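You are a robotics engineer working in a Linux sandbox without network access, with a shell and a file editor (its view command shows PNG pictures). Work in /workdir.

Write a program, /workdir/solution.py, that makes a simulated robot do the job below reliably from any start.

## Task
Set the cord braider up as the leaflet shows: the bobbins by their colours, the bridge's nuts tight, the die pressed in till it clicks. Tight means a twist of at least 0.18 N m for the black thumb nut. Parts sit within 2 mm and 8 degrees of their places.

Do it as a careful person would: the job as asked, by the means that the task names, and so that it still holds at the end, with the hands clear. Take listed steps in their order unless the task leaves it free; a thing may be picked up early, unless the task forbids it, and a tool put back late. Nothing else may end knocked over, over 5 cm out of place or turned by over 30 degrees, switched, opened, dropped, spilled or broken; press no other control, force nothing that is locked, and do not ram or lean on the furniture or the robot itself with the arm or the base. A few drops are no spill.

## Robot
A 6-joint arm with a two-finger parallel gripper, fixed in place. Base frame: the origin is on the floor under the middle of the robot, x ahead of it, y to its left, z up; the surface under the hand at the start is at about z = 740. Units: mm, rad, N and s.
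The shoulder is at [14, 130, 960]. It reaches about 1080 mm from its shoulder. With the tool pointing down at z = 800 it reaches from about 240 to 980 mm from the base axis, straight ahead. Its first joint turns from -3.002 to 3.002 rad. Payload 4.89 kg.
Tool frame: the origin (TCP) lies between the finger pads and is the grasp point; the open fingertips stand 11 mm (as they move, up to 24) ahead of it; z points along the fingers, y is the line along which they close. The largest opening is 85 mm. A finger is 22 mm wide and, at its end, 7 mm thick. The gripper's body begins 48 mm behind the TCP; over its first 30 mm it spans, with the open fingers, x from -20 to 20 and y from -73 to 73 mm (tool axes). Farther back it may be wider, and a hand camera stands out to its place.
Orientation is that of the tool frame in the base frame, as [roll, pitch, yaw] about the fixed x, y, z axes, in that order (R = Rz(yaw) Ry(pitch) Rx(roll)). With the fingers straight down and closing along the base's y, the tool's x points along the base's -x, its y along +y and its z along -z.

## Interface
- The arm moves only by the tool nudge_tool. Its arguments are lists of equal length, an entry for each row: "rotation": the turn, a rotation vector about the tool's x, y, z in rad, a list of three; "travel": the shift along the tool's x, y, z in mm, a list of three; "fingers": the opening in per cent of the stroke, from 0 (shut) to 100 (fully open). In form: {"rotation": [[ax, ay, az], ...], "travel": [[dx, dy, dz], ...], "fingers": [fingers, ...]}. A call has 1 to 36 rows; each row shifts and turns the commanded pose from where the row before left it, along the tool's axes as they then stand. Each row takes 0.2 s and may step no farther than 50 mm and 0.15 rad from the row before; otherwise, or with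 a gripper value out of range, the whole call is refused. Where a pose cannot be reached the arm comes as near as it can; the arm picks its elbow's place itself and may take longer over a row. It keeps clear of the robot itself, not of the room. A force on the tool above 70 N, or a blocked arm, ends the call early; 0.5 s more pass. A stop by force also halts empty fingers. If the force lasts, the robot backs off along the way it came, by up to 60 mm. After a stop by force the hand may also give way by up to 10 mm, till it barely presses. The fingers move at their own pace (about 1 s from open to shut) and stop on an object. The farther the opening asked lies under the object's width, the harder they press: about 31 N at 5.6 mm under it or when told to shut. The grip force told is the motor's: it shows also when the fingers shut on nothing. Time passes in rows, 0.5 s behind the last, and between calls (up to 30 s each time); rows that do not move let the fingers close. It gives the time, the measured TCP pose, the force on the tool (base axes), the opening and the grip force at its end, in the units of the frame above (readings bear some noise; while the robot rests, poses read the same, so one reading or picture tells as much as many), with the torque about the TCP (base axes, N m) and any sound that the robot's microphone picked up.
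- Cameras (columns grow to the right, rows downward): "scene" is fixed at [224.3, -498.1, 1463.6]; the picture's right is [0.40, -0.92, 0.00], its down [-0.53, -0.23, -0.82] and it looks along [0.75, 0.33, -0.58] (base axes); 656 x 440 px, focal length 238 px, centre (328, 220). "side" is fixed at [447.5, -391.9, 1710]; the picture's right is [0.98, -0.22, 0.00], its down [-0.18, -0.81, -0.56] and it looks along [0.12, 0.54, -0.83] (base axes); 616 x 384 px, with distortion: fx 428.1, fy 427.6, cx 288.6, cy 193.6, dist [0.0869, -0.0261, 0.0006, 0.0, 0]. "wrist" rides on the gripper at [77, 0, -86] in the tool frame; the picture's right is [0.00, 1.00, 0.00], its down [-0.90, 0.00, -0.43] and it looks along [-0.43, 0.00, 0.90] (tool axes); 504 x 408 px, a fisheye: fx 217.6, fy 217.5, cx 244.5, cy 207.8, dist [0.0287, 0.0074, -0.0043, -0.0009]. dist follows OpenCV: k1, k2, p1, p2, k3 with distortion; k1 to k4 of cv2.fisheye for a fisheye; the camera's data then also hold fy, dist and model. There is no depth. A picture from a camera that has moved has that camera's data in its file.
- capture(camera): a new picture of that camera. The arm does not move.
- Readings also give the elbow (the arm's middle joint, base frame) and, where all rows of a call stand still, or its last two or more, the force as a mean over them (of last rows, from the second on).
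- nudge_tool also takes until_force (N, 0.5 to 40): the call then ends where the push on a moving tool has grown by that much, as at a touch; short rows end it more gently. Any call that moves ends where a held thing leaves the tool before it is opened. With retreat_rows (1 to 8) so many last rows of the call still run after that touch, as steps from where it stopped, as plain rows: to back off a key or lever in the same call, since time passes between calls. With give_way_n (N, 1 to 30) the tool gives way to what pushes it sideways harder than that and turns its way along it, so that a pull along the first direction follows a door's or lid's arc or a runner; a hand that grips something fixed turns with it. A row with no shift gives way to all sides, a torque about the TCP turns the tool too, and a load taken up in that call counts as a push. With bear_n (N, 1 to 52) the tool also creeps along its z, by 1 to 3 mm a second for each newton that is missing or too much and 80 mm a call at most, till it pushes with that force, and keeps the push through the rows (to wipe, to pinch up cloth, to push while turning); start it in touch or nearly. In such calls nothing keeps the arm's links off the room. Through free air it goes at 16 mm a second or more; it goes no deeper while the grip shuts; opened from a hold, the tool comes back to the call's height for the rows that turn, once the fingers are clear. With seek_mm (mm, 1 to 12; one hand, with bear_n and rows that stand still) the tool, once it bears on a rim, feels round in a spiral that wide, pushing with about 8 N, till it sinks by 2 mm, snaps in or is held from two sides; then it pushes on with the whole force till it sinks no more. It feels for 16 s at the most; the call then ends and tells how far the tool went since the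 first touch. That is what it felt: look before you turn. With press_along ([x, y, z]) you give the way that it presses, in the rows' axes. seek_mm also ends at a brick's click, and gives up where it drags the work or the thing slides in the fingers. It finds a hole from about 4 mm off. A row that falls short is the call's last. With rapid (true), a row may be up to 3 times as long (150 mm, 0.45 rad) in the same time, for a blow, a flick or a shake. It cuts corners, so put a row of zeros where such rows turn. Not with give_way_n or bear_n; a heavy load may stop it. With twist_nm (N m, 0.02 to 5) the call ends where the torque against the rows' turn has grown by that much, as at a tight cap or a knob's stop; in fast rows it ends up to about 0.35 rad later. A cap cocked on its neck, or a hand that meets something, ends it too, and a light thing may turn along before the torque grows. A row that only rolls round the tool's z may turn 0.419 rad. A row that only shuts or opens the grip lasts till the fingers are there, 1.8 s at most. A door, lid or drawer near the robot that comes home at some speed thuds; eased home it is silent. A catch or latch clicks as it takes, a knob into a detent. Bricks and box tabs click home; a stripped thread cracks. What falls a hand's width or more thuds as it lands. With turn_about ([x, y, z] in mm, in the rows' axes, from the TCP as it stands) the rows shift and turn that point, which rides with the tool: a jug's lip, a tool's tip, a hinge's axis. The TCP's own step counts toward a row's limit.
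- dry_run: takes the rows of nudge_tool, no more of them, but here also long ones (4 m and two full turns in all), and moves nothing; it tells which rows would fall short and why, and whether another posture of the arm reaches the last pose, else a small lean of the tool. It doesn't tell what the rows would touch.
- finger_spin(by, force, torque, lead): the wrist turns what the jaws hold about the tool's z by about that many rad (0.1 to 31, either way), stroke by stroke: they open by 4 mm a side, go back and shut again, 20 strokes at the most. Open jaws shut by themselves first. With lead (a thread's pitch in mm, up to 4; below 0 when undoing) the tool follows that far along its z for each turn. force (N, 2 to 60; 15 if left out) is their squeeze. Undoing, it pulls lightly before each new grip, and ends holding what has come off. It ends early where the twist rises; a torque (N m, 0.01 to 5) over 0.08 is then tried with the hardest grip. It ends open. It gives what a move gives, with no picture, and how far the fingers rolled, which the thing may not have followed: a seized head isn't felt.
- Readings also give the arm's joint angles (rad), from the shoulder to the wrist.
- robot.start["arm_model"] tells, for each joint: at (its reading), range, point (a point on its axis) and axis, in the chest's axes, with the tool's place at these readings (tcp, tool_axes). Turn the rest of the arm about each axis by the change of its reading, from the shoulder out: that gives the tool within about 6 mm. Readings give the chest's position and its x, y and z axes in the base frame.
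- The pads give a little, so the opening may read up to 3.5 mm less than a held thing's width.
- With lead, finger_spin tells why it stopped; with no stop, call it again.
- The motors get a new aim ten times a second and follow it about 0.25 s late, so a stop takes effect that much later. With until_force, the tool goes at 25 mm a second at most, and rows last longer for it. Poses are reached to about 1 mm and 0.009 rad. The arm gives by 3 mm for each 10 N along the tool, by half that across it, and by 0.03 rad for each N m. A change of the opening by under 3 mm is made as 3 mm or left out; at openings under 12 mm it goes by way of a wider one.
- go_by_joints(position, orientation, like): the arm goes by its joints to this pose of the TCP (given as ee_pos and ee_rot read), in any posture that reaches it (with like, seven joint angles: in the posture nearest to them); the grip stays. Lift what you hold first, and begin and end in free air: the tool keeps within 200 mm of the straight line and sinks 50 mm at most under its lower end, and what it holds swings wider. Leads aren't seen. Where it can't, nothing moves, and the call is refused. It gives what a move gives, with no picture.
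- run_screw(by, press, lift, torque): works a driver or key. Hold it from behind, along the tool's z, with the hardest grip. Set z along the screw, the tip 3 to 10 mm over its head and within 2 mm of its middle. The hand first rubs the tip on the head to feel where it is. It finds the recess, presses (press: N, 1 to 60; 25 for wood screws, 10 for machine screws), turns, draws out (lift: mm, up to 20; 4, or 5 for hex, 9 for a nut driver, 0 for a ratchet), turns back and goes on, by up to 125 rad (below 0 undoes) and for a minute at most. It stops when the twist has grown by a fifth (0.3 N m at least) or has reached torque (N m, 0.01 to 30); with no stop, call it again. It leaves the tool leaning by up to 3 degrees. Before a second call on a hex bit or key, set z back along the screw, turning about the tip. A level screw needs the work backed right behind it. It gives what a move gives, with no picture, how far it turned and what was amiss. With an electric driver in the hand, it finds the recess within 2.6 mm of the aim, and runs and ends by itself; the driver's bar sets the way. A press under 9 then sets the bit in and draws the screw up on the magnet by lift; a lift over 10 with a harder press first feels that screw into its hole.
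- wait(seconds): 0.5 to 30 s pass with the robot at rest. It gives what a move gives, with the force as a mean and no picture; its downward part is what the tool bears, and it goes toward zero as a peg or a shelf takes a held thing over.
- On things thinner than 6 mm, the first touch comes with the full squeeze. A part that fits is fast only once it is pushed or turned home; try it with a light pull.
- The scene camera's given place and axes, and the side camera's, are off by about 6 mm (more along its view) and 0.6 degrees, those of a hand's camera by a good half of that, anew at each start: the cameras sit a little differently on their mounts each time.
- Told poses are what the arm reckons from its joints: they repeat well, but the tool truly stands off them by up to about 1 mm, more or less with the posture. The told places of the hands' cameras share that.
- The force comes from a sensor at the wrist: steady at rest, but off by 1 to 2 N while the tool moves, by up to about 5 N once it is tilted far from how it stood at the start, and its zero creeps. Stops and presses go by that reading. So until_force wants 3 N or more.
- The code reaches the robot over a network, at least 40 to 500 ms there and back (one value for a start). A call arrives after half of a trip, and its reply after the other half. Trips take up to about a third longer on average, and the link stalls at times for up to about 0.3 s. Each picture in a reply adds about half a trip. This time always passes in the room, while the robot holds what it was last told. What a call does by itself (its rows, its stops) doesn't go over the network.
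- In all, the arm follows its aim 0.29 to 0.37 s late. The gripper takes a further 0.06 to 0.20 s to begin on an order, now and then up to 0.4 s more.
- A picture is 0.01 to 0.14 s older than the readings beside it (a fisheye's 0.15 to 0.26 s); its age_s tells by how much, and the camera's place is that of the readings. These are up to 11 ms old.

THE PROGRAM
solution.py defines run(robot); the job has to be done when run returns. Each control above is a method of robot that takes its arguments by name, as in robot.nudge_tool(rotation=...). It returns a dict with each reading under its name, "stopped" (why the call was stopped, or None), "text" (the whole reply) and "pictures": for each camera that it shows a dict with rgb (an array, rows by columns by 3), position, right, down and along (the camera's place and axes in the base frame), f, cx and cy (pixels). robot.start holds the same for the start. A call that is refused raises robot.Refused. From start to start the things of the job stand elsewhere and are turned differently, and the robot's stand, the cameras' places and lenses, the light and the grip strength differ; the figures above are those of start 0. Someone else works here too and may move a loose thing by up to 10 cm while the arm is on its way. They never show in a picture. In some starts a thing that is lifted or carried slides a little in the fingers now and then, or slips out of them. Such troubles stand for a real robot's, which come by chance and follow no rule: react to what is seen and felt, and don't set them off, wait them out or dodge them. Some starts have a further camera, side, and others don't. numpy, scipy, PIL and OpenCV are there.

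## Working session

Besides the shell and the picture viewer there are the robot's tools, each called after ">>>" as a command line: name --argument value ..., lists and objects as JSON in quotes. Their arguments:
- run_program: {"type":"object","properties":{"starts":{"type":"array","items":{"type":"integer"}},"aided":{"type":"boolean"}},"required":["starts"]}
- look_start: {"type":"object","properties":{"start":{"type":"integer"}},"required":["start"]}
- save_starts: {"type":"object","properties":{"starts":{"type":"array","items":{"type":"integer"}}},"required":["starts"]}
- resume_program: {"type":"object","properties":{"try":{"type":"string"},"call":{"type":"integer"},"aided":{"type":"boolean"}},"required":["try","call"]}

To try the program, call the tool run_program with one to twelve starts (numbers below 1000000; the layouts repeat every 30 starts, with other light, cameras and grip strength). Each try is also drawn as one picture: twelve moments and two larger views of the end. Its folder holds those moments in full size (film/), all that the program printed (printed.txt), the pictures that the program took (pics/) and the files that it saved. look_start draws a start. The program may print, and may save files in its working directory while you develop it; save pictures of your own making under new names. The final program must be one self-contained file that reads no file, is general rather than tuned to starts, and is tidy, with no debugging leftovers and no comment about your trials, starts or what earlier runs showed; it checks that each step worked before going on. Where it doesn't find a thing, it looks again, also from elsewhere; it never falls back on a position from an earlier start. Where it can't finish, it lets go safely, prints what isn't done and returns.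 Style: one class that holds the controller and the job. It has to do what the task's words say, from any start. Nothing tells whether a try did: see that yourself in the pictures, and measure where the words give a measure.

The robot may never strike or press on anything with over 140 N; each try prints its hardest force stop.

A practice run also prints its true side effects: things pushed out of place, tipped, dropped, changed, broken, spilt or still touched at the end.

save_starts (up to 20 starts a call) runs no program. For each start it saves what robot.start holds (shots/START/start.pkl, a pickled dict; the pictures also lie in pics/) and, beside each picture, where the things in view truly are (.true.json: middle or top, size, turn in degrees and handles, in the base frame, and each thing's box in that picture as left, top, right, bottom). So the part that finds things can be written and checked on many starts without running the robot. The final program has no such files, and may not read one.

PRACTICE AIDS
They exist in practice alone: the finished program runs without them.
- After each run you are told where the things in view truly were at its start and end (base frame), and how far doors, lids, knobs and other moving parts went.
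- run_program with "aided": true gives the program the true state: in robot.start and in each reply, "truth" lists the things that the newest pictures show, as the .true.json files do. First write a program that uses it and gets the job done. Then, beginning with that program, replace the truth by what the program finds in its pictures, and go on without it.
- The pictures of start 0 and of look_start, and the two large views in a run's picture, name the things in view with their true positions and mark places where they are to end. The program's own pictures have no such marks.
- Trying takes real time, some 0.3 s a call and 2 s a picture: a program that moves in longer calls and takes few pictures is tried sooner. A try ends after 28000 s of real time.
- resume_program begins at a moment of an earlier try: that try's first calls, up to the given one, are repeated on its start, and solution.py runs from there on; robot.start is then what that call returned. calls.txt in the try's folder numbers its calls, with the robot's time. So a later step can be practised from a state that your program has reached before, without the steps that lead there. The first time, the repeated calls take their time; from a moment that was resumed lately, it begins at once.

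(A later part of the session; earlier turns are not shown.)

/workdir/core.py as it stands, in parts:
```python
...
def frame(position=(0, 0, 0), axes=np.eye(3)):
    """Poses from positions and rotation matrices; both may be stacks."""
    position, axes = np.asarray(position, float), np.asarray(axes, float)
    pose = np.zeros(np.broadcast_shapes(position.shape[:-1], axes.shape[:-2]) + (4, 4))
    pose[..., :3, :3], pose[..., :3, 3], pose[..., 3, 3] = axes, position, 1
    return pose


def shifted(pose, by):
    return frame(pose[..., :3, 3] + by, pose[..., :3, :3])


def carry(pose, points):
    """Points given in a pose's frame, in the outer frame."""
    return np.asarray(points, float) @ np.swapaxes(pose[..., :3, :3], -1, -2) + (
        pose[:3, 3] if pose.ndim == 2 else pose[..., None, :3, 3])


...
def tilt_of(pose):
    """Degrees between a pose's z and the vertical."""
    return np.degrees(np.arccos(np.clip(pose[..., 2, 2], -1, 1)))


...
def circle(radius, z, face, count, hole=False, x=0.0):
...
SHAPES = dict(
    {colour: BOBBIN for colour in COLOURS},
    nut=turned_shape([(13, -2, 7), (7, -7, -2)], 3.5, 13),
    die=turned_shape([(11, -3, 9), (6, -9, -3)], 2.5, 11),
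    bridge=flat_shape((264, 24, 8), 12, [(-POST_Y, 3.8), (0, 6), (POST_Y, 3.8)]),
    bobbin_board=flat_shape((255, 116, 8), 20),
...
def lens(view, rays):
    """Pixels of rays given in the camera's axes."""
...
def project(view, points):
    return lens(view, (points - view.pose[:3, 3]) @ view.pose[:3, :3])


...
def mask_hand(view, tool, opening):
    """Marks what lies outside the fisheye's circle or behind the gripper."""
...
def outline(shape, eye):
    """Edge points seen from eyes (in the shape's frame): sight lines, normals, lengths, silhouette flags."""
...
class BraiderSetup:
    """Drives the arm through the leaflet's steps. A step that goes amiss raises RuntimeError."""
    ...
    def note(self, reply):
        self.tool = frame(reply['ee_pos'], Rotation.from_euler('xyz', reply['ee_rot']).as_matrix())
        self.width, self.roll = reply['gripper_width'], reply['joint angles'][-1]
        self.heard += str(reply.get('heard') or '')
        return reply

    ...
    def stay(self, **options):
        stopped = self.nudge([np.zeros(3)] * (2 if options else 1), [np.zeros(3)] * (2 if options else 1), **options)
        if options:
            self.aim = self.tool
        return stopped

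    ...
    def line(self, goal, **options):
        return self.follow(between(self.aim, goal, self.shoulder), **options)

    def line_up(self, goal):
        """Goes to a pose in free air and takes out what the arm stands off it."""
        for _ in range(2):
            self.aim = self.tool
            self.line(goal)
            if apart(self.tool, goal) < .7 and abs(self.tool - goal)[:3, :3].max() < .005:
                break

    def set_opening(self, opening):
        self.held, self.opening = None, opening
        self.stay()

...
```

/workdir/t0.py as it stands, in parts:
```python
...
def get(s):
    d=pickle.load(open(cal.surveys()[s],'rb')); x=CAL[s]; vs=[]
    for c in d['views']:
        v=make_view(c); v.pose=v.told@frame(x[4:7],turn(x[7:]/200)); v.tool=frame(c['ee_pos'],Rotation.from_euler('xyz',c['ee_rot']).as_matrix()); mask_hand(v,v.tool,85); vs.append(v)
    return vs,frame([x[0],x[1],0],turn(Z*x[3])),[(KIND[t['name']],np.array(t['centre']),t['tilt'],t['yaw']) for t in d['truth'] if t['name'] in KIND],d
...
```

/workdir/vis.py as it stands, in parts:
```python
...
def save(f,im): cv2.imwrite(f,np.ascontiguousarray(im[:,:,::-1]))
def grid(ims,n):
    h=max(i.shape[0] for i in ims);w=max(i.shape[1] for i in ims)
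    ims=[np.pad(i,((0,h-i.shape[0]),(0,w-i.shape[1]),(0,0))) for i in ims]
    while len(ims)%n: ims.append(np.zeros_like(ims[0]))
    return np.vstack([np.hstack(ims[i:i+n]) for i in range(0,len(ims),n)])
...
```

```bash
cd /workdir && grep -h HEARD runs/018*/log.txt | cut -c1-260; tail -5 runs/018_start0/log.txt | cut -c1-200; echo; grep -B12 'RAISED the lemon' runs/018_start14/log.txt | cut -c1-230; cat > sh.py <<'EOF'
from core import *
import pickle, vis, sys
np.set_printoptions(suppress=True,precision=2,linewidth=200)
KIND={'scarlet bobbin':'scarlet','ivory bobbin':'ivory','navy bobbin':'navy','lemon bobbin':'lemon','black thumb nut':'nut','braiding die':'die','die bridge':'bridge'}
def load(run):
    import glob
    return pickle.load(open(glob.glob(f'/workdir/runs/{run}')[0]+'/shots.pkl','rb'))
def view(d,s):
    f,fy,cx,cy,dist=s['lens']; v=Record(rgb=s['rgb'].astype(np.float32),told=s['told'],pose=s['told']@d['mount'],f=f,fy=fy,cx=cx,cy=cy,fisheye=True,dist=dist,layers={},tool=s['tool'],cast=d['cast'])
    mask_hand(v,v.tool,s['width']); return v
def shot(d,n): return min(d['shots'],key=lambda s:abs(s['n']-n))
def truth(s,kind,near):
    c=[t for t in s['truth'] or [] if KIND.get(t['name'])==kind]
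    return min(c,key=lambda t:np.linalg.norm(np.array(t['centre'])-near)) if c else None
def crop(v,pt,half=50,z=4,draw=(),gamma=1):
    c=project(v,np.asarray(pt,float)[None])[0]; x,y=int(c[0]),int(c[1]); im=np.pad(v.rgb,((300,300),(300,300),(0,0)))[y-half+300:y+half+300,x-half+300:x+half+300]
    im=(255*(np.clip(im,0,255)/255)**gamma).astype(np.uint8); im=vis.up(im,z)
    for kind,pose,col in draw:
        eye=carry(np.linalg.inv(pose),v.pose[:3,3])[None]; si,no,le,sil=outline(SHAPES[kind],eye); px=lens(v,si[0]@pose[:3,:3].T@v.pose[:3,:3])
        for p,l in zip(px,le[0]):
            if l>0: cv2.circle(im,(int((p[0]-x+half+.5)*z),int((p[1]-y+half+.5)*z)),1,col,-1)
    return im
EOF
python - <<'EOF'
import sys; sys.path.insert(0,'/workdir')
from sh import *
d=load('018_start0'); ims=[]
for s in d['shots']:
    if s['held'] and s['held'][0] in('nut','die'):
        v=view(d,s); p=s['tool']@s['held'][1]; t=truth(s,s['held'][0],p[:3,3]); print(s['n'],s['held'][0],carry(np.linalg.inv(s['tool']),t['centre']),t['tilt'],s['held'][1][:3,3])
        ims.append(crop(v,carry(s['tool'],(0,0,20)),40,4,gamma=.7))
vis.save('/workdir/v/a.png',vis.grid(ims,4))
EOF
```

```text
[86 136s]      . nudge_ 17 0.0  pos [788.   97.7 946.5] F [ 0.  -0.1 -0.2] Tz 0.02 w 0.0 q6 -0.749 stopped in row 17: the held thing left the tool; the commanded pose is now the measured one HEARD thud 
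[138 243s]      . nudge_ 14 0.0  pos [404.5 678.  950.3] F [0.  0.  0.2] Tz 0.01 w 0.0 q6 0.234 stopped in row 5: the held thing left the tool; the commanded pose is now the measured one HEARD thud 
[544 1165s]   seat_die -> True   cpu0
[546 1166s]   is_seated -> True ERR[ 0.01 -0.38  0.  ] T0/0 dbg (0.82, [0.93 0.13 0.  ]) cpu0
[546 1166s]  fit -> None   cpu3
[547 1167s]      . nudge_ 2 46.51162790697675  pos [ 665.   125.1 1003.8] F [0.1 0.5 0.5] Tz 0.01 w 40.0 q6 -0.014   
[548 1169s]      . nudge_ 2 100.0  pos [ 665.2  125.2 1003.8] F [0.  0.3 0.3] Tz 0.02 w 84.8 q6 -0.014   

[174 332s]      . nudge_ 1 47.674418604651166  pos [ 659.7 -461.2  850.4] F [ 0.3 -0.2 -0.4] Tz 0.0 w 40.8 q6 -0.841   
[175 333s]      . nudge_ 2 47.674418604651166  pos [ 637.7 -456.7  907. ] F [ 0.1 -0.3 -0.1] Tz 0.02 w 40.8 q6 -0.862   
[175 333s]   seat_bobbin -> True   cpu1
[177 334s]   is_seated -> True ERR[ 0.79 -0.23  0.  ] T0/0 dbg (0.77, [-0.5   0.05  0.  ]) cpu0
[177 334s]  fit -> None   cpu1
[177 334s]  >> fit (lemon, [-68.4 -28.3 820. ]T0)
[177 334s]    plan_grasp -> {pose=[-168.2  300.1  768. ]T0 tool=[-168.2  300.1  795.4]T180 width=30 tilt=0.00} ERR[ 0.83 -0.44  0.  ] T0/0  cpu0
[178 339s]      . nudge_ 15 47.674418604651166  pos [ 689.5 -159.5  860.9] F [ 0.6 -0.5  0.5] Tz 0.03 w 40.8 q6 -0.459   
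[181 341s]      . nudge_ 1 47.674418604651166  pos [ 689.6 -159.7  827.7] F [ 0.4 -0.5  0.1] Tz 0.01 w 40.8 q6 -0.459   
[182 344s]      . nudge_ 1 47.674418604651166 {'until_force': 6} pos [ 689.6 -159.8  795. ] F [ 0.  -0.4  0.2] Tz 0.02 w 40.8 q6 -0.459   
[183 345s]      . nudge_ 1 0.0  pos [ 689.6 -159.8  795.3] F [ 0.  -0.5  1.2] Tz 0.01 w 30.4 q6 -0.456   
[184 347s]      . nudge_ 2 0.0  pos [ 689.3 -159.3  855. ] F [ 0.4 -0.1  0. ] Tz 0.0 w 0.0 q6 -0.456 stopped in row 2: the held thing left the tool; the commanded pose is now the measured one  
[184 347s]   pick RAISED the lemon part is not in the fingers (0.67, [-0.22 -0.12 -0.09])
--
      {kind=lemon pose=[-169.7  300.9  768. ]T0} 0.82 ERR[0.27 0.2  0.  ] T0/0 
      {kind=bridge pose=[   0.4 -193.1  762. ]T0} 0.00 ERR[ 1.09 -0.27  0.  ] T0/0 
      {kind=nut pose=[-112.3 -312.7  747. ]T0} 0.83 ERR[ 0.88 -0.1   0.  ] T0/0 
      {kind=nut pose=[-136.  -236.3  754.1]T0} 0.78 ERR[ 0.11 -0.3  -0.94] T0/0 
      {kind=die pose=[  55.  -295.   750.6]T21} 0.78 ERR[ 0.6  -2.9   1.55] T21/0  cpu3
[204 378s]   look_round -> None   cpu4
[204 378s]    plan_grasp -> {pose=[-169.7  300.9  768. ]T0 tool=[-169.7  300.9  795.4]T180 width=30 tilt=0.00} ERR[0.27 0.2  0.  ] T0/0  cpu0
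[205 384s]      . nudge_ 8 100.0  pos [ 567.8 -358.   900.5] F [ 0.8 -0.6  0.3] Tz 0.02 w 85.3 q6 -0.492   
[206 386s]      . nudge_ 8 47.674418604651166  pos [ 690.9 -159.5  859.1] F [ 0.2 -0.8  0.7] Tz 0.0 w 40.8 q6 -0.445   
[209 389s]      . nudge_ 1 47.674418604651166  pos [ 689.3 -158.3  827.8] F [ 0.6 -0.6  0.3] Tz 0.02 w 40.8 q6 -0.459   
[210 391s]      . nudge_ 1 47.674418604651166 {'until_force': 6} pos [ 688.8 -157.8  795.7] F [ 0.4 -0.1  0.4] Tz 0.02 w 40.8 q6 -0.459   
[211 393s]      . nudge_ 1 0.0  pos [ 688.8 -157.8  795.8] F [ 0.3 -0.5  0.3] Tz 0.01 w 0.0 q6 -0.459   
[211 393s]   pick RAISED the lemon part is not in the fingers (0.67, [-0.27 -0.41 -0.11])
403 nut [ 0.7  -0.03 20.  ] 0 [-0.18  0.   19.7 ]
406 nut [ 1.01 -0.05 20.89] 32 [-2.14  0.   21.14]
409 nut [ 0.86 -0.32 20.29] 32 [-5.   -0.   24.93]
413 nut [ 0.03 -0.31 20.48] 32 [-4.7  -0.   24.66]
430 nut [ 0.35 -0.28 23.2 ] 1 [ 0.43  0.   22.28]
451 nut [-0.44  0.17 21.3 ] 0 [-0.75  0.   20.08]
454 nut [ 0.26  0.1  20.81] 2 [-4.    0.   25.24]
485 die [-1.97 -0.28 24.49] 90 [-2.95  0.   23.48]
501 die [ 1.42 -0.53 20.3 ] 1 [ 0.98  0.   20.96]
516 die [-0.08 -0.06 21.2 ] 0 [ 0.05  0.   21.04]
532 die [ 0.96 -0.2  24.7 ] 0 [-0.36  0.   21.79]
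535 die [ 0.95 -0.44 24.55] 6 [-3.66 -0.   30.12]
```

View /workdir/v/a.png

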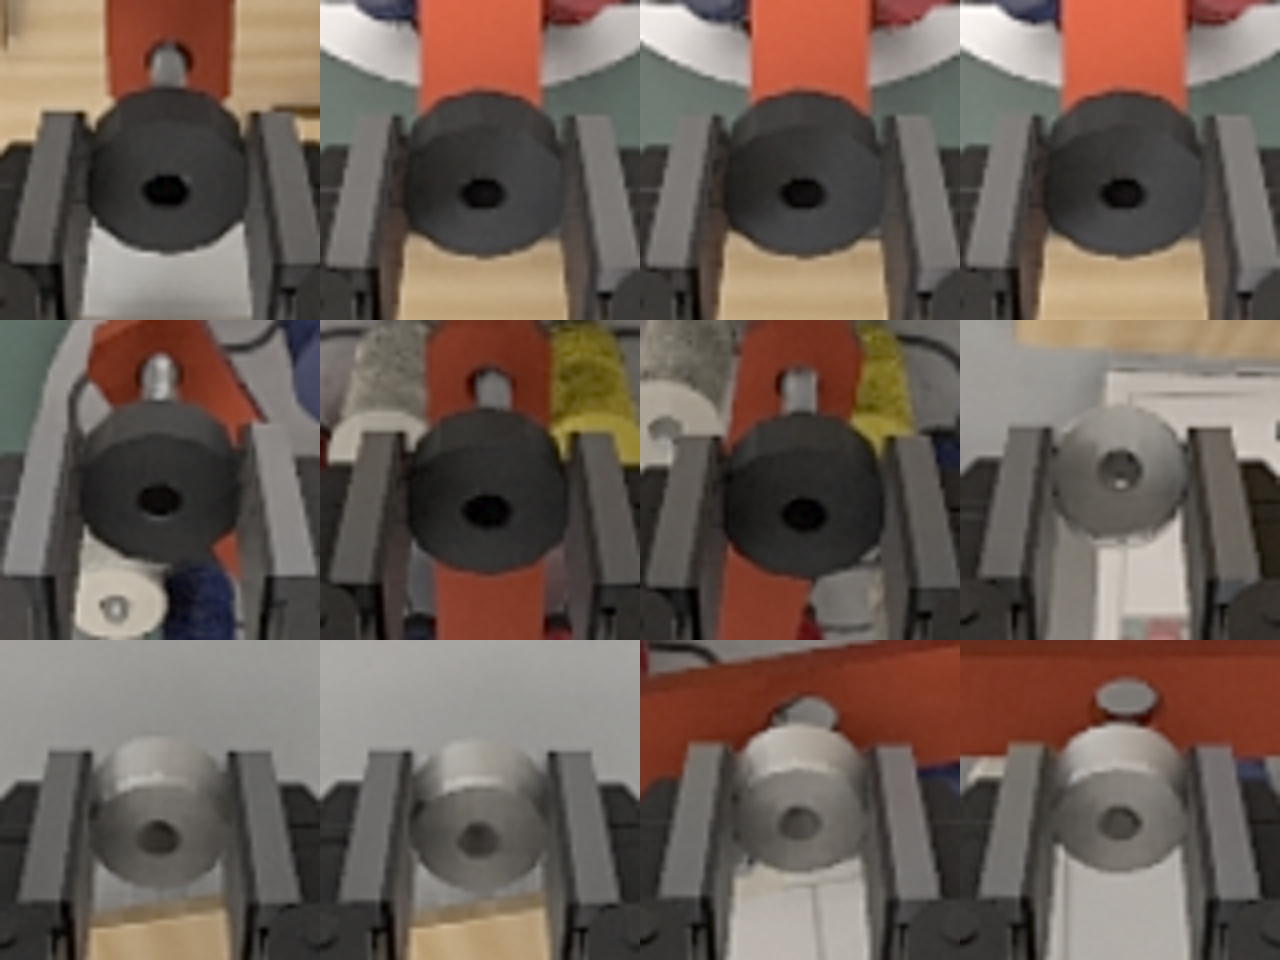

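```bash
cd /workdir && python - <<'EOF'
from sh import *
for r in ('018_start0','018_start4','018_start14','018_start24'):
    d=load(r); print(r)
    for s in d['shots']:
        if s['held']:
            p=s['tool']@s['held'][1]; t=truth(s,s['held'][0],p[:3,3])
            if t is None: continue
            e=carry(np.linalg.inv(s['tool']),t['centre'])-s['held'][1][:3,3]
            if np.linalg.norm(e)>1.8: print('  ',s['n'],s['held'][0],'true-assumed',e,'tilt',t['tilt'],round(tilt_of(p)),'lean',round(180-tilt_of(s['tool'])),'grav',(-s['tool'][2,:3]).round(1))
print(s['truth'][0])
EOF
sed -n 527,531p runs/018_start0/calls.txt | cut -c1-200
cat > exp.py <<'EOF'

import pickle
np.set_printoptions(suppress=True, precision=2, linewidth=220)
def run(robot):
    j=BraiderSetup(robot); j.held=Record(kind='die',width=22,grip=np.eye(4))
    def show(tag):
        r=robot.wait(seconds=.5); j.note(r); c=robot.capture(camera='wrist'); t=[t for t in c['truth'] if t['name']=='braiding die']
        print(tag,j.tool[:3,3],r.get('mean force'),repr(j.heard),t and (t[0]['centre'],t[0]['tilt'])); return t and np.array(t[0]['centre'])
    j.line(shifted(j.aim,Z*(990-j.aim[2,3]))); j.line_up(frame((717.7,124.6,960),j.aim[:3,:3])); c=show('over')
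    off=j.tool[:3,3]-c; j.line_up(frame(np.r_[717.7+off[0],124.6+off[1],914+off[2]],j.aim[:3,:3])); show('hover')
    print(j.line(shifted(j.aim,-16*Z),until_force=4)); show('touch')
    for f in (5,10,15,20,26):
        j.stay(bear_n=f); show(f'bear{f}')
    j.set_opening(33); j.line(shifted(j.aim,25*Z)); show('open'); j.set_opening(0)
    print(j.line(shifted(j.aim,-30*Z),until_force=5)); show('tip')
    for f in (10,20,30,40):
        j.stay(bear_n=f); show(f'bear{f}')
    j.line(shifted(j.aim,45*Z)); show('end')
EOF
cat core.py exp.py > solution.py
```

```text
018_start0
   138 ivory true-assumed [ 0.71 -0.89  1.76] tilt 90 90 lean 8 grav [ 0.1 -0.   1. ]
   351 lemon true-assumed [1.63 0.05 1.14] tilt 0 0 lean 22 grav [0.4 0.  0.9]
   406 nut true-assumed [ 3.15 -0.05 -0.24] tilt 32 0 lean 32 grav [-0.5 -0.   0.8]
   409 nut true-assumed [ 5.85 -0.32 -4.64] tilt 32 0 lean 32 grav [-0.5  0.   0.9]
   413 nut true-assumed [ 4.73 -0.31 -4.18] tilt 32 0 lean 32 grav [-0.5  0.   0.9]
   454 nut true-assumed [ 4.27  0.1  -4.43] tilt 2 0 lean 2 grav [ 0. -0.  1.]
   532 die true-assumed [ 1.32 -0.2   2.91] tilt 0 0 lean 0 grav [ 0. -0.  1.]
   535 die true-assumed [ 4.61 -0.44 -5.57] tilt 6 0 lean 6 grav [ 0.1 -0.   1. ]
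018_start4
   36 scarlet true-assumed [-2.18  0.07 -1.34] tilt 1 1 lean 0 grav [-0.  0.  1.]
   39 scarlet true-assumed [-6.43  0.14  4.38] tilt 3 0 lean 3 grav [-0.1 -0.   1. ]
   76 ivory true-assumed [-6.64  1.39  5.97] tilt 3 0 lean 2 grav [-0.  0.  1.]
   83 ivory true-assumed [-6.22  0.87  4.27] tilt 2 0 lean 2 grav [-0. -0.  1.]
   91 ivory true-assumed [-5.61  0.95  4.36] tilt 4 0 lean 2 grav [-0.  0.  1.]
   127 navy true-assumed [-2.71  0.09  0.14] tilt 0 0 lean 0 grav [-0.  0.  1.]
   179 lemon true-assumed [ 1.64 -0.86  0.22] tilt 0 0 lean 0 grav [0. 0. 1.]
   205 bridge true-assumed [ 2.68 -0.78 -2.82] tilt 0 0 lean 25 grav [-0.4  0.   0.9]
   223 nut true-assumed [-0.65 -1.15 -2.78] tilt 1 0 lean 0 grav [-0.  0.  1.]
   243 nut true-assumed [-2.41 -0.01 -0.34] tilt 1 0 lean 0 grav [-0.  0.  1.]
   246 nut true-assumed [-2.23 -0.07 -0.74] tilt 1 0 lean 0 grav [-0.  0.  1.]
   249 nut true-assumed [-2.46 -0.01 -0.74] tilt 1 0 lean 0 grav [-0.  0.  1.]
   271 die true-assumed [-2.94  0.59  0.17] tilt 1 0 lean 8 grav [ 0.1 -0.   1. ]
   286 die true-assumed [-2.98 -0.61  0.13] tilt 0 0 lean 0 grav [-0.  0.  1.]
   302 die true-assumed [-2.    0.04 -0.6 ] tilt 0 0 lean 0 grav [-0. -0.  1.]
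   381 die true-assumed [ 1.27 -1.43 -0.16] tilt 0 1 lean 0 grav [-0.  0.  1.]
018_start14
   76 ivory true-assumed [-2.48  0.11  4.66] tilt 1 0 lean 1 grav [-0. -0.  1.]
   97 ivory true-assumed [-3.25 -0.24  4.35] tilt 1 0 lean 2 grav [-0.  0.  1.]
   105 ivory true-assumed [-3.23  0.07  4.62] tilt 2 0 lean 1 grav [-0.  0.  1.]
   113 ivory true-assumed [-3.29  0.16  4.01] tilt 2 0 lean 4 grav [0.1 0.  1. ]
   131 navy true-assumed [ 0.61 -0.32  3.96] tilt 0 1 lean 0 grav [-0.  0.  1.]
   362 die true-assumed [ 0.39 -0.42  2.1 ] tilt 0 0 lean 0 grav [ 0. -0.  1.]
   365 die true-assumed [ 4.75 -0.09 -6.31] tilt 2 0 lean 2 grav [0. 0. 1.]
   368 die true-assumed [0.67 0.24 1.95] tilt 1 0 lean 1 grav [ 0. -0.  1.]
   375 die true-assumed [-3.51  0.39  7.96] tilt 0 0 lean 1 grav [-0. -0.  1.]
018_start24
   76 scarlet true-assumed [ 1.31 -0.4   3.39] tilt 0 0 lean 0 grav [0. 0. 1.]
   112 ivory true-assumed [ 0.66  1.1  20.44] tilt 2 0 lean 0 grav [0. 0. 1.]
   115 ivory true-assumed [-2.31  0.69  3.89] tilt 2 0 lean 1 grav [-0. -0.  1.]
   123 ivory true-assumed [-0.72  0.71  4.52] tilt 2 0 lean 1 grav [-0.  0.  1.]
   130 ivory true-assumed [-0.47 -0.37  4.21] tilt 3 0 lean 1 grav [0. 0. 1.]
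   137 ivory true-assumed [-1.33  0.31  3.81] tilt 1 1 lean 5 grav [0.1 0.  1. ]
{'name': 'scarlet bobbin', 'centre': [316.0, 674.0, 820.0], 'size': [30.0, 30.0, 56.0], 'yaw': 25.0, 'tilt': 0, 'foot_top_z': [792.0, 848.0]}
527 1140.2 s nudge_tool
528 1141.8 s nudge_tool
529 1143.0 s nudge_tool
530 1146.6 s nudge_tool
531 1147.8 s wait
```

>>> resume_program --try "018_start0" --call 529 --aided true

```text
start 0: the program ran to its end; ended at 1190 s after 49 calls; force stops 0; side effects: none; picture: runs/019_start0/film.png
truly, at the start (base frame, mm): scarlet bobbin middle [548.0, 250.0, 768.0], turned -18.0 degrees; ivory bobbin middle [502.0, 425.0, 768.0], turned -148.0 degrees; navy bobbin middle [903.0, 439.0, 768.0], turned 10.0 degrees; lemon bobbin middle [718.0, 279.0, 768.0], turned -92.0 degrees; ivory bobbin middle [805.0, 276.0, 771.0], turned -166.0 degrees; scarlet bobbin middle [748.0, 397.0, 776.0], turned -90.0 degrees; lemon bobbin middle [681.0, 467.0, 768.0], turned 76.0 degrees; navy bobbin middle [531.0, 329.0, 768.0], turned 101.0 degrees; die bridge middle [721.0, -58.0, 762.0], turned -3.0 degrees; black thumb nut middle [462.0, -137.0, 747.0], turned 93.0 degrees; black thumb nut middle [713.0, -188.0, 747.0], turned 122.0 degrees; braiding die middle [737.0, -117.0, 759.0], turned -86.0 degrees
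truly, at the end (base frame, mm): scarlet bobbin middle [650.0, 153.0, 820.0], turned -13.0 degrees; ivory bobbin middle [787.0, 96.0, 820.0], turned -111.0 degrees; navy bobbin middle [787.0, 153.0, 820.0], turned 11.0 degrees; lemon bobbin middle [746.0, 193.0, 820.0], turned 128.0 degrees; ivory bobbin middle [690.0, 194.0, 820.0], turned -166.0 degrees; scarlet bobbin middle [746.0, 56.0, 820.0], turned -73.0 degrees; lemon bobbin middle [650.0, 97.0, 820.0], turned 36.0 degrees; navy bobbin middle [690.0, 57.0, 820.0], turned -122.0 degrees; die bridge middle [718.0, 125.0, 894.0], turned -90.0 degrees; black thumb nut middle [718.0, 245.0, 905.0], turned 76.0 degrees; black thumb nut middle [718.0, 5.0, 905.0], turned 96.0 degrees; braiding die middle [718.0, 125.0, 900.0], turned -117.0 degrees; braider leaflet middle [978.0, 104.0, 873.0], turned -89.0 degrees; bridge board middle [719.0, -85.0, 749.0], turned -93.0 degrees; bobbin board middle [715.0, 365.0, 751.0], turned -90.0 degrees; pinion spindle middle [713.0, -255.0, 775.0], turned -90.0 degrees
over [717.4 124.4 960. ] [-0.35, 0.44, -0.03] '' ([717.0, 124.0, 936.0], 0)
hover [718.2 125.1 938.4] [-0.28, 0.24, 0.24] '' ([718.0, 125.0, 914.0], 0)
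stopped in row 1: the force on the tool changed by as much as was asked; the commanded pose now lies on the row's line, as far along as the tool got
touch [718.2 125.4 925.3] [-0.2, 0.72, 0.67] '' ([718.0, 125.0, 901.0], 0)
bear5 [718.4 125.4 925.1] [-0.93, 0.72, 6.28] '' ([718.0, 125.0, 901.0], 0)
bear10 [718.6 125.6 925. ] [-1.97, 1.0, 10.58] '' ([718.0, 125.0, 901.0], 0)
bear15 [718.5 125.6 925. ] [-0.79, 1.68, 14.22] '' ([718.0, 125.0, 901.0], 0)
bear20 [718.2 125.6 924.1] [-4.34, 0.72, 19.15] 'snap' ([718.0, 125.0, 900.0], 0)
bear26 [718.1 125.6 924.1] [-5.77, 0.69, 25.35] 'snap' ([718.0, 125.0, 900.0], 0)
open [718.4 125.  937. ] [-0.23, 0.41, 0.25] 'snap' ([718.0, 125.0, 900.0], 0)
stopped in row 1: the force on the tool changed by as much as was asked; the commanded pose now lies on the row's line, as far along as the tool got
tip [718.5 124.9 933.1] [-0.56, -0.06, 1.08] 'snap' ([718.0, 125.0, 900.0], 0)
bear10 [718.5 124.9 933. ] [-2.33, 0.11, 8.85] 'snap' ([718.0, 125.0, 900.0], 0)
bear20 [718.5 124.9 933. ] [-4.55, 0.12, 19.24] 'snap' ([718.0, 125.0, 900.0], 0)
bear30 [718.5 124.9 932.9] [-6.68, 0.08, 29.47] 'snap' ([718.0, 125.0, 900.0], 0)
bear40 [718.4 124.9 932.9] [-8.72, 0.14, 39.7] 'snap' ([718.0, 125.0, 900.0], 0)
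end [717.8 125.3 958.7] [-0.55, 0.56, 0.03] 'snap' ([718.0, 125.0, 900.0], 0)
```

```bash
cd /workdir
grep -v '     \. ' runs/018_start4/log.txt | cut -c1-200 | head -50; python - <<'EOF'
from sh import *
ims=[]
for r,ns in (('018_start4',(36,76,127,179)),('018_start14',(76,131)),('018_start24',(76,112))):
  d=load(r)
  for n in ns:
    s=shot(d,n); v=view(d,s); p=s['tool']@s['held'][1]; t=truth(s,s['held'][0],p[:3,3]); p=frame(t['centre'],p[:3,:3])
    ims.append(crop(v,carry(s['tool'],(0,0,20)),54,3,draw=[(s['held'][0],p,(0,255,0))]))
vis.save('/workdir/v/a.png',vis.grid(ims,4))
EOF
```

```text
[24 34s]  find_braider -> None   cpu2
[24 34s]  find_furniture -> None   cpu1
[24 34s]  read_leaflet -> (navy, lemon, ivory, scarlet, lemon, navy, scarlet, ivory)   cpu0
[24 34s]  take_stock -> None 
      {kind=scarlet pose=[ 11.4 298.3 776.2]T0} 0.83 ERR[-1.59  0.73  0.21] T0/0 
      {kind=scarlet pose=[-26.6 210.8 774.9]T0} 0.78 ERR[-1.54  0.96 -1.12] T0/0 
      {kind=ivory pose=[-190.   225.4  768. ]T0} 0.84 ERR[-1.42  0.7   0.  ] T0/0 
      {kind=ivory pose=[100.1 218.6 776.6]T0} 0.80 ERR[-1.48  0.1   0.56] T0/0 
      {kind=navy pose=[-172.9  116.5  768. ]T0} 0.86 ERR[-1.32  0.85  0.  ] T0/0 
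      {kind=navy pose=[ 64.6 284.1 775.7]T0} 0.84 ERR[-1.94  0.26 -0.25] T0/0 
      {kind=lemon pose=[-57.5 150.3 768. ]T0} 0.82 ERR[-1.66  0.34  0.  ] T0/0 
      {kind=lemon pose=[-44.1 259.3 775.9]T0} 0.80 ERR[-1.26  0.91 -0.13] T0/0 
      {kind=bridge pose=[   0.2 -177.9  762. ]T0} 0.00 ERR[-1.82  1.02  0.  ] T0/0 
      {kind=nut pose=[ -33.8 -295.   747. ]T0} 0.85 ERR[-2.01  1.22  0.  ] T0/0 
      {kind=nut pose=[ -98.8 -235.8  752.7]T0} 0.78 ERR[-0.86  1.08 -2.32] T0/0 
      {kind=die pose=[ 130.6 -315.2  749. ]T0} 0.78 ERR[-1.48  1.17  0.  ] T0/0  cpu8
[24 34s]  >> fit (scarlet, [-68.4  28.3 820. ]T0)
[24 34s]    plan_grasp -> {pose=[-26.6 210.8 774.9]T0 tool=[-26.6 210.8 802.3]T180 width=30 tilt=0.00} ERR[-1.54  0.96 -1.12] T0/0  cpu0
[33 56s]   pick -> {pose=[-26.6 210.8 774.9]T0 tool=[-26.6 210.8 802.3]T180 width=30 tilt=0.00}  dbg (0.69, [-0.1  -0.3  -0.01]) cpu0
[36 60s]     check_grip -> True ERR[-6.24  1.09  4.81] T4/1 dbg (0.60, 7.90, [-4.03  1.04  6.14 -0.92 -3.49 -0.01]) cpu0
[39 62s]     check_grip -> False ERR[-4.83  0.72  2.29] T0/3 dbg (0.61, 1.35, [ 1.23 -0.32 -2.47  0.13  0.49  0.  ]) cpu0
[40 64s]    hover -> [-68.4  28.3 820. ]T0   cpu0
[41 66s]    lower -> 43.77   cpu0
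[42 73s]    feel_in -> 3.05   cpu0
[44 76s]   seat_bobbin -> True   cpu0
[46 77s]   is_seated -> True ERR[-1.08  0.38  0.  ] T0/0 dbg (0.74, [-0.75 -0.13  0.  ]) cpu0
[46 77s]  fit -> None   cpu1
[46 77s]  >> fit (scarlet, [ 28.3 -68.4 820. ]T0)
[46 77s]    plan_grasp -> {pose=[ 11.4 298.3 776.2]T0 tool=[ 11.4 298.3 803.6]T180 width=30 tilt=0.00} ERR[-1.59  0.73  0.21] T0/0  cpu0
[53 91s]   pick -> {pose=[ 11.4 298.3 776.2]T0 tool=[ 11.4 298.3 803.6]T180 width=30 tilt=0.00}  dbg (0.70, [ 0.79  0.22 -0.31]) cpu0
[56 96s]     check_grip -> False ERR[-1.86  0.78 -0.58] T1/1 dbg (0.65, 5.38, [-0.57  0.15 -0.09  0.06  0.23  0.  ]) cpu0
[57 97s]    hover -> [ 28.3 -68.4 820. ]T0   cpu0
[58 101s]    lower -> -0.59   cpu0
[60 104s]   seat_bobbin -> True   cpu0
[62 105s]   is_seated -> True ERR[-2.35  1.37  0.  ] T0/0 dbg (0.76, [0.91 0.08 0.  ]) cpu0
[62 105s]  fit -> None   cpu1
[62 105s]  >> fit (ivory, [-28.3  68.4 820. ]T0)
[62 105s]    plan_grasp -> {pose=[100.1 218.6 776.6]T0 tool=[100.1 218.6 803.9]T180 width=30 tilt=0.00} ERR[-1.48  0.1   0.56] T0/0  cpu0
[70 118s]   pick -> {pose=[100.1 218.6 776.6]T0 tool=[100.1 218.6 803.9]T180 width=30 tilt=0.00}  dbg (0.67, [-0.88  0.35 -0.39]) cpu0
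[73 123s]     check_grip -> True ERR[-5.21  4.01  5.08] T3/0 dbg (0.54, 9.65, [-4.91  0.01  5.4   0.   -2.67  0.  ]) cpu0
[76 126s]     check_grip -> False ERR[-5.06  3.86  4.52] T1/3 dbg (0.60, 9.84, [ 0.17 -0.   -1.73 -0.    0.76 -0.  ]) cpu0
[77 127s]    hover -> [-28.3  68.4 820. ]T0   cpu0
[78 128s]    lower -> 65.94   cpu0
[79 138s]    feel_in -> 3.80   cpu0
[83 142s]     check_grip -> False ERR[-4.18  3.62  4.73] T1/2 dbg (0.62, 8.78, [ 0.63  0.    0.28  0.   -0.43  0.  ]) cpu0
[85 144s]    hover -> [-28.3  68.4 820. ]T0   cpu0
[86 146s]    lower -> 51.86   cpu0
[87 154s]    feel_in -> 4.05   cpu0
[91 157s]     check_grip -> False ERR[-3.37  2.52  2.42] T4/4 dbg (0.58, 13.98, [ 1.35 -0.   -2.14 -0.    3.79 -0.01]) cpu0
[93 159s]    hover -> [-28.3  68.4 820. ]T0   cpu0
```

View /workdir/v/a.png

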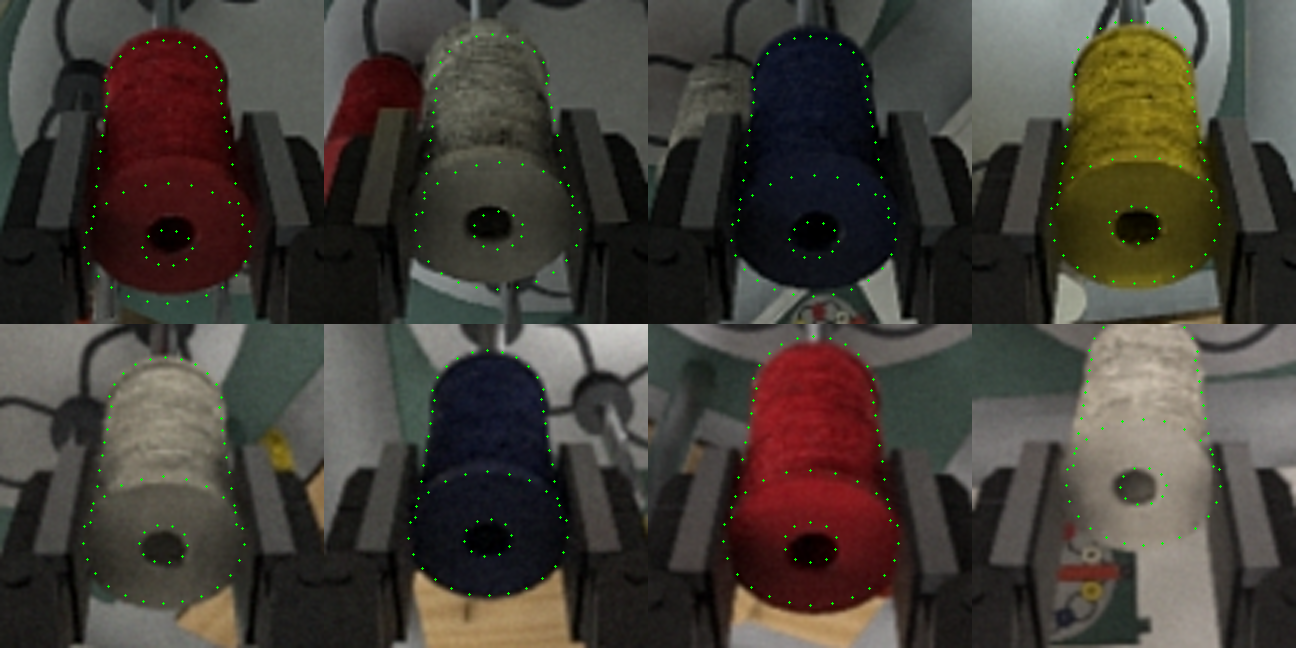

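```bash
cd /workdir && grep -E '^\[(135|171|292|328) ' runs/018_start0/log.txt | cut -c1-150; sed -n 305,358p a_head.py; grep -v '     \. ' runs/018_start24/log.txt | cut -c1-200 | sed -n '17,200p' | grep -v '      {kind' | head -48; grep -E '^\[(10[6-9]|110) ' runs/018_start24/log.txt | cut -c1-170
```

```text
[135 221s]      . nudge_ 1 0.0  pos [712.2 116.8 811. ] F [-0.1 -0.3  0.6] Tz 0.03 w 29.6 q6 -0.148   
[171 279s]      . nudge_ 1 0.0  pos [492.  121.2 771.8] F [ 0.  -0.4  0.6] Tz 0.09 w 29.6 q6 -0.251   
[292 475s]      . nudge_ 1 0.0  pos [673.2  79.7 806.9] F [-0.4  0.   0.3] Tz 0.04 w 55.9 q6 0.543   
[328 532s]      . nudge_ 1 0.0  pos [481.   67.2 772.2] F [-1.1 -0.2  2.3] Tz 0.02 w 29.6 q6 -1.306   

def freedom(shifts=(), turns=()):
    """The ways in which a fit may move a pose; each vector's length is the first spread."""
    return np.array([np.r_[s, 0, 0, 0] for s in shifts] + [np.r_[0, 0, 0, t] for t in turns], float)


def refine(views, kind, pose, ways, widths=(3, 1.5, .5)):
    """Moves a pose along the given ways till its outline fits the pictures; gives it with its merit."""
    random = np.random.default_rng(0)
    mean, spread = np.zeros(len(ways)), np.eye(len(ways))

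    def poses_at(amounts):
        twist = amounts @ ways
        return frame(pose[:3, 3] + twist[:, :3], turn(twist[:, 3:]) @ pose[:3, :3])

    for width in widths:
        for _ in range(4):
            amounts = random.multivariate_normal(mean, spread, 20 * len(ways))
            amounts[0] = mean
            best = amounts[np.argsort(-merit(views, kind, poses_at(amounts), width))[:3 * len(ways)]]
            spread = .35 * spread + .65 * (best - mean).T @ (best - mean) / len(best)
            mean = best.mean(0)
    poses = poses_at(mean[None])
    return poses[0], float(merit(views, kind, poses, widths[-1])[0])


def paint_map(views, paint, points, blur=1.0):
    """The mean likeness to a paint at points (rows, columns, 3) over the views that show them well."""
    total, count = 0, .3
    for view in views:
        pixels, rays = project(view, points), points - view.pose[:3, 3]
        weight = sample(view.clear, pixels) * np.minimum(-unit(rays)[..., 2] / .8, 1) ** 4
        total = total + weight * sample(cv2.GaussianBlur(likeness(view, paint), (0, 0), blur), pixels)
        count = count + weight
    return (total / count).astype(np.float32)


def find_rectangle(image, pitch, size, hole=0.0):
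    """Score, place (mm from the map's first cell) and turn of a rectangle in a map of rows along x."""
    cells = np.arange(-int(math.hypot(*size) / 2 / pitch) - 8, int(math.hypot(*size) / 2 / pitch) + 9) * pitch
    x, y = np.meshgrid(cells, cells, indexing='ij')
    best = (-1.0, None, None)
    for angle in np.radians(np.arange(0, 180, 4)):
        beyond = np.maximum(abs(x * math.cos(angle) + y * math.sin(angle)) - size[0] / 2,
                            abs(y * math.cos(angle) - x * math.sin(angle)) - size[1] / 2)
        inside = (beyond < 0) & (np.hypot(x, y) >= hole)
        outside = (beyond > 8) & (beyond < 30) | (np.hypot(x, y) < hole - 10)
        scores = cv2.filter2D(image, -1, (inside / inside.sum() - outside / outside.sum()).astype(np.float32),
                              borderType=cv2.BORDER_CONSTANT)
        cell = np.unravel_index(scores.argmax(), scores.shape)
        if scores[cell] > best[0]:
            best = float(scores[cell]), np.array(cell) * pitch, angle
    return best

[24 36s]  >> fit (scarlet, [-68.4  28.3 820. ]T0)
[24 36s]    plan_grasp -> {pose=[-155.    22.4  768.3]T0 tool=[-155.    22.4  795.7]T180 width=30 tilt=0.00} ERR[1.25 0.06 0.28] T0/0  cpu0
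[32 58s]   pick -> {pose=[-155.    22.4  768.3]T0 tool=[-155.    22.4  795.7]T180 width=30 tilt=0.00}  dbg (0.67, [-0.39  0.68  0.16]) cpu0
[35 62s]     check_grip -> False ERR[-0.32  0.96 -0.47] T0/0 dbg (0.66, 1.28, [ 0.15  0.25 -0.91 -0.33  0.19 -0.  ]) cpu0
[36 64s]    hover -> [-68.4  28.3 820. ]T0   cpu0
[37 67s]    lower -> -0.27   cpu0
[39 70s]   seat_bobbin -> True   cpu0
[41 71s]   is_seated -> True ERR[ 0.3  -0.44  0.  ] T0/0 dbg (0.74, [0.28 0.22 0.  ]) cpu0
[41 71s]  fit -> None   cpu0
[41 71s]  >> fit (scarlet, [ 28.3 -68.4 820. ]T0)
[41 71s]    plan_grasp -> {pose=[ 14.2 284.9 776.1]T0 tool=[ 12.9 283.7 803.3]T172 width=30 tilt=0.00} ERR[ 1.22 -0.66  0.07] T0/0  cpu0
[44 76s]   pick RAISED the scarlet part is not where it was (0.14, [-9.14 -2.15 -1.33])
[44 76s]   >> recover ()
[45 79s]   recover -> None   cpu0
[45 79s]   >> look_round (scarlet)
[64 107s]    take_stock -> None 
[64 107s]   look_round -> None   cpu7
[64 107s]    plan_grasp -> {pose=[-35.3 246.  775.7]T0 tool=[-35.3 246.  803.1]T180 width=30 tilt=0.00} ERR[ 0.71 -0.12 -0.32] T0/0  cpu0
[73 128s]   pick -> {pose=[-35.3 246.  775.7]T0 tool=[-35.3 246.  803.1]T180 width=30 tilt=0.00}  dbg (0.70, [0.27 0.28 0.11]) cpu0
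[76 133s]     check_grip -> False ERR[ 1.54 -0.14  0.34] T1/0 dbg (0.64, 30.50, [ 0.18  0.01 -3.06  0.   -0.26 -0.  ]) cpu0
[78 136s]    hover -> [ 28.3 -68.4 820. ]T0   cpu0
[79 140s]    lower -> 0.34   cpu0
[81 142s]   seat_bobbin -> True   cpu0
[83 144s]   is_seated -> True ERR[ 1.03 -0.43  0.  ] T0/0 dbg (0.69, [ 0.49 -0.24  0.  ]) cpu0
[83 144s]  fit -> None   cpu8
[83 144s]  >> fit (ivory, [-28.3  68.4 820. ]T0)
[83 144s]    plan_grasp -> {pose=[114.8 206.6 776.7]T0 tool=[111.5 205.7 803.6]T165 width=30 tilt=0.00} ERR[1.78 0.17 0.65] T0/0  cpu0
[91 156s]   pick -> {pose=[114.8 206.6 776.7]T0 tool=[111.5 205.7 803.6]T165 width=30 tilt=0.00}  dbg (0.57, [-0.97  0.09 -0.32]) cpu0
[94 162s]     check_grip -> False ERR[-0.99 -1.59  2.2 ] T0/0 dbg (0.68, 11.85, [-1.13 -1.95  1.17  0.05 -0.03  0.  ]) cpu0
[96 164s]    hover -> [-28.3  68.4 820. ]T0   cpu0
[97 166s]    lower -> 39.00   cpu0
[98 178s]    feel_in -> 1.81   cpu0
[100 180s]   seat_bobbin -> True   cpu0
[102 181s]   is_seated -> True ERR[0.3 0.2 0. ] T0/0 dbg (0.63, [-0.46  0.07  0.  ]) cpu0
[102 181s]  fit -> None   cpu1
[102 181s]  >> fit (ivory, [ 68.4 -28.3 820. ]T0)
[102 181s]    plan_grasp -> {pose=[-242.   263.1  768. ]T0 tool=[-242.   263.1  795.4]T180 width=30 tilt=0.00} ERR[ 0.5  -0.17  0.  ] T0/0  cpu0
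[109 192s]   pick -> {pose=[-242.   263.1  768. ]T0 tool=[-242.   263.1  795.4]T180 width=30 tilt=0.00}  dbg (0.63, [0.3  0.15 0.14]) cpu0
[112 198s]     check_grip -> True ERR[-0.82 -2.12  4.16] T1/2 dbg (0.54, 31.49, [ -2.58  -0.67 -16.27   0.23  -0.87  -0.  ]) cpu0
[115 201s]     check_grip -> False ERR[-1.07 -1.8   4.36] T1/2 dbg (0.55, 3.06, [ 0.23  0.06  0.42 -0.03  0.12  0.  ]) cpu0
[117 204s]    hover -> [ 68.4 -28.3 820. ]T0   cpu0
[118 206s]    lower -> 38.43   cpu0
[119 212s]    feel_in -> 4.20   cpu0
[123 216s]     check_grip -> False ERR[-0.55 -1.38  4.1 ] T2/2 dbg (0.61, 8.17, [-0.64 -0.17 -0.44 -0.42  1.57  0.  ]) cpu0
[124 217s]    hover -> [ 68.4 -28.3 820. ]T0   cpu0
[125 220s]    lower -> 31.61   cpu0
[126 224s]    feel_in -> 3.54   cpu0
[130 228s]     check_grip -> False ERR[-1.9  -1.1   4.46] T3/3 dbg (0.60, 18.69, [-1.57 -0.42  0.26 -0.79  2.97  0.  ]) cpu0
[106 187s]      . nudge_ 1 47.674418604651166  pos [ 27.5 717.1 827.7] F [0.3 0.  0.4] Tz 0.03 w 40.9 q6 1.169   
[107 190s]      . nudge_ 1 47.674418604651166 {'until_force': 6} pos [ 27.7 717.5 795.3] F [-0.2 -0.6  0.5] Tz 0.02 w 40.9 q6 1.169   
[108 191s]      . nudge_ 1 0.0  pos [ 27.7 717.5 795.5] F [ 0.1 -0.4  0.9] Tz 0.01 w 30.1 q6 1.169   
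[109 192s]      . nudge_ 2 0.0  pos [ 27.6 717.4 855.4] F [ 0.7 -0.1 -0.6] Tz -0.02 w 29.0 q6 1.169   
[109 192s]   pick -> {pose=[-242.   263.1  768. ]T0 tool=[-242.   263.1  795.4]T180 width=30 tilt=0.00}  dbg (0.63, [0.3  0.15 0.14]) cpu0
[110 197s]      . nudge_ 17 0.0  pos [453.  729.6 920.9] F [ 0.  -0.4  0. ] Tz 0.01 w 29.0 q6 0.218   
```

```bash
cd /workdir && python - <<'EOF'
from sh import *
d=load('018_start24'); ims=[]
for s in d['shots'][-3:]:
    v=view(d,s); ims.append(crop(v,(424,690,795),70,3,draw=[(k,p,(0,255,0)) for k,p in s['loose'] if k=='ivory']))
vis.save('/workdir/v/a.png',vis.grid(ims,3))
EOF
```

```text
(no output)
```

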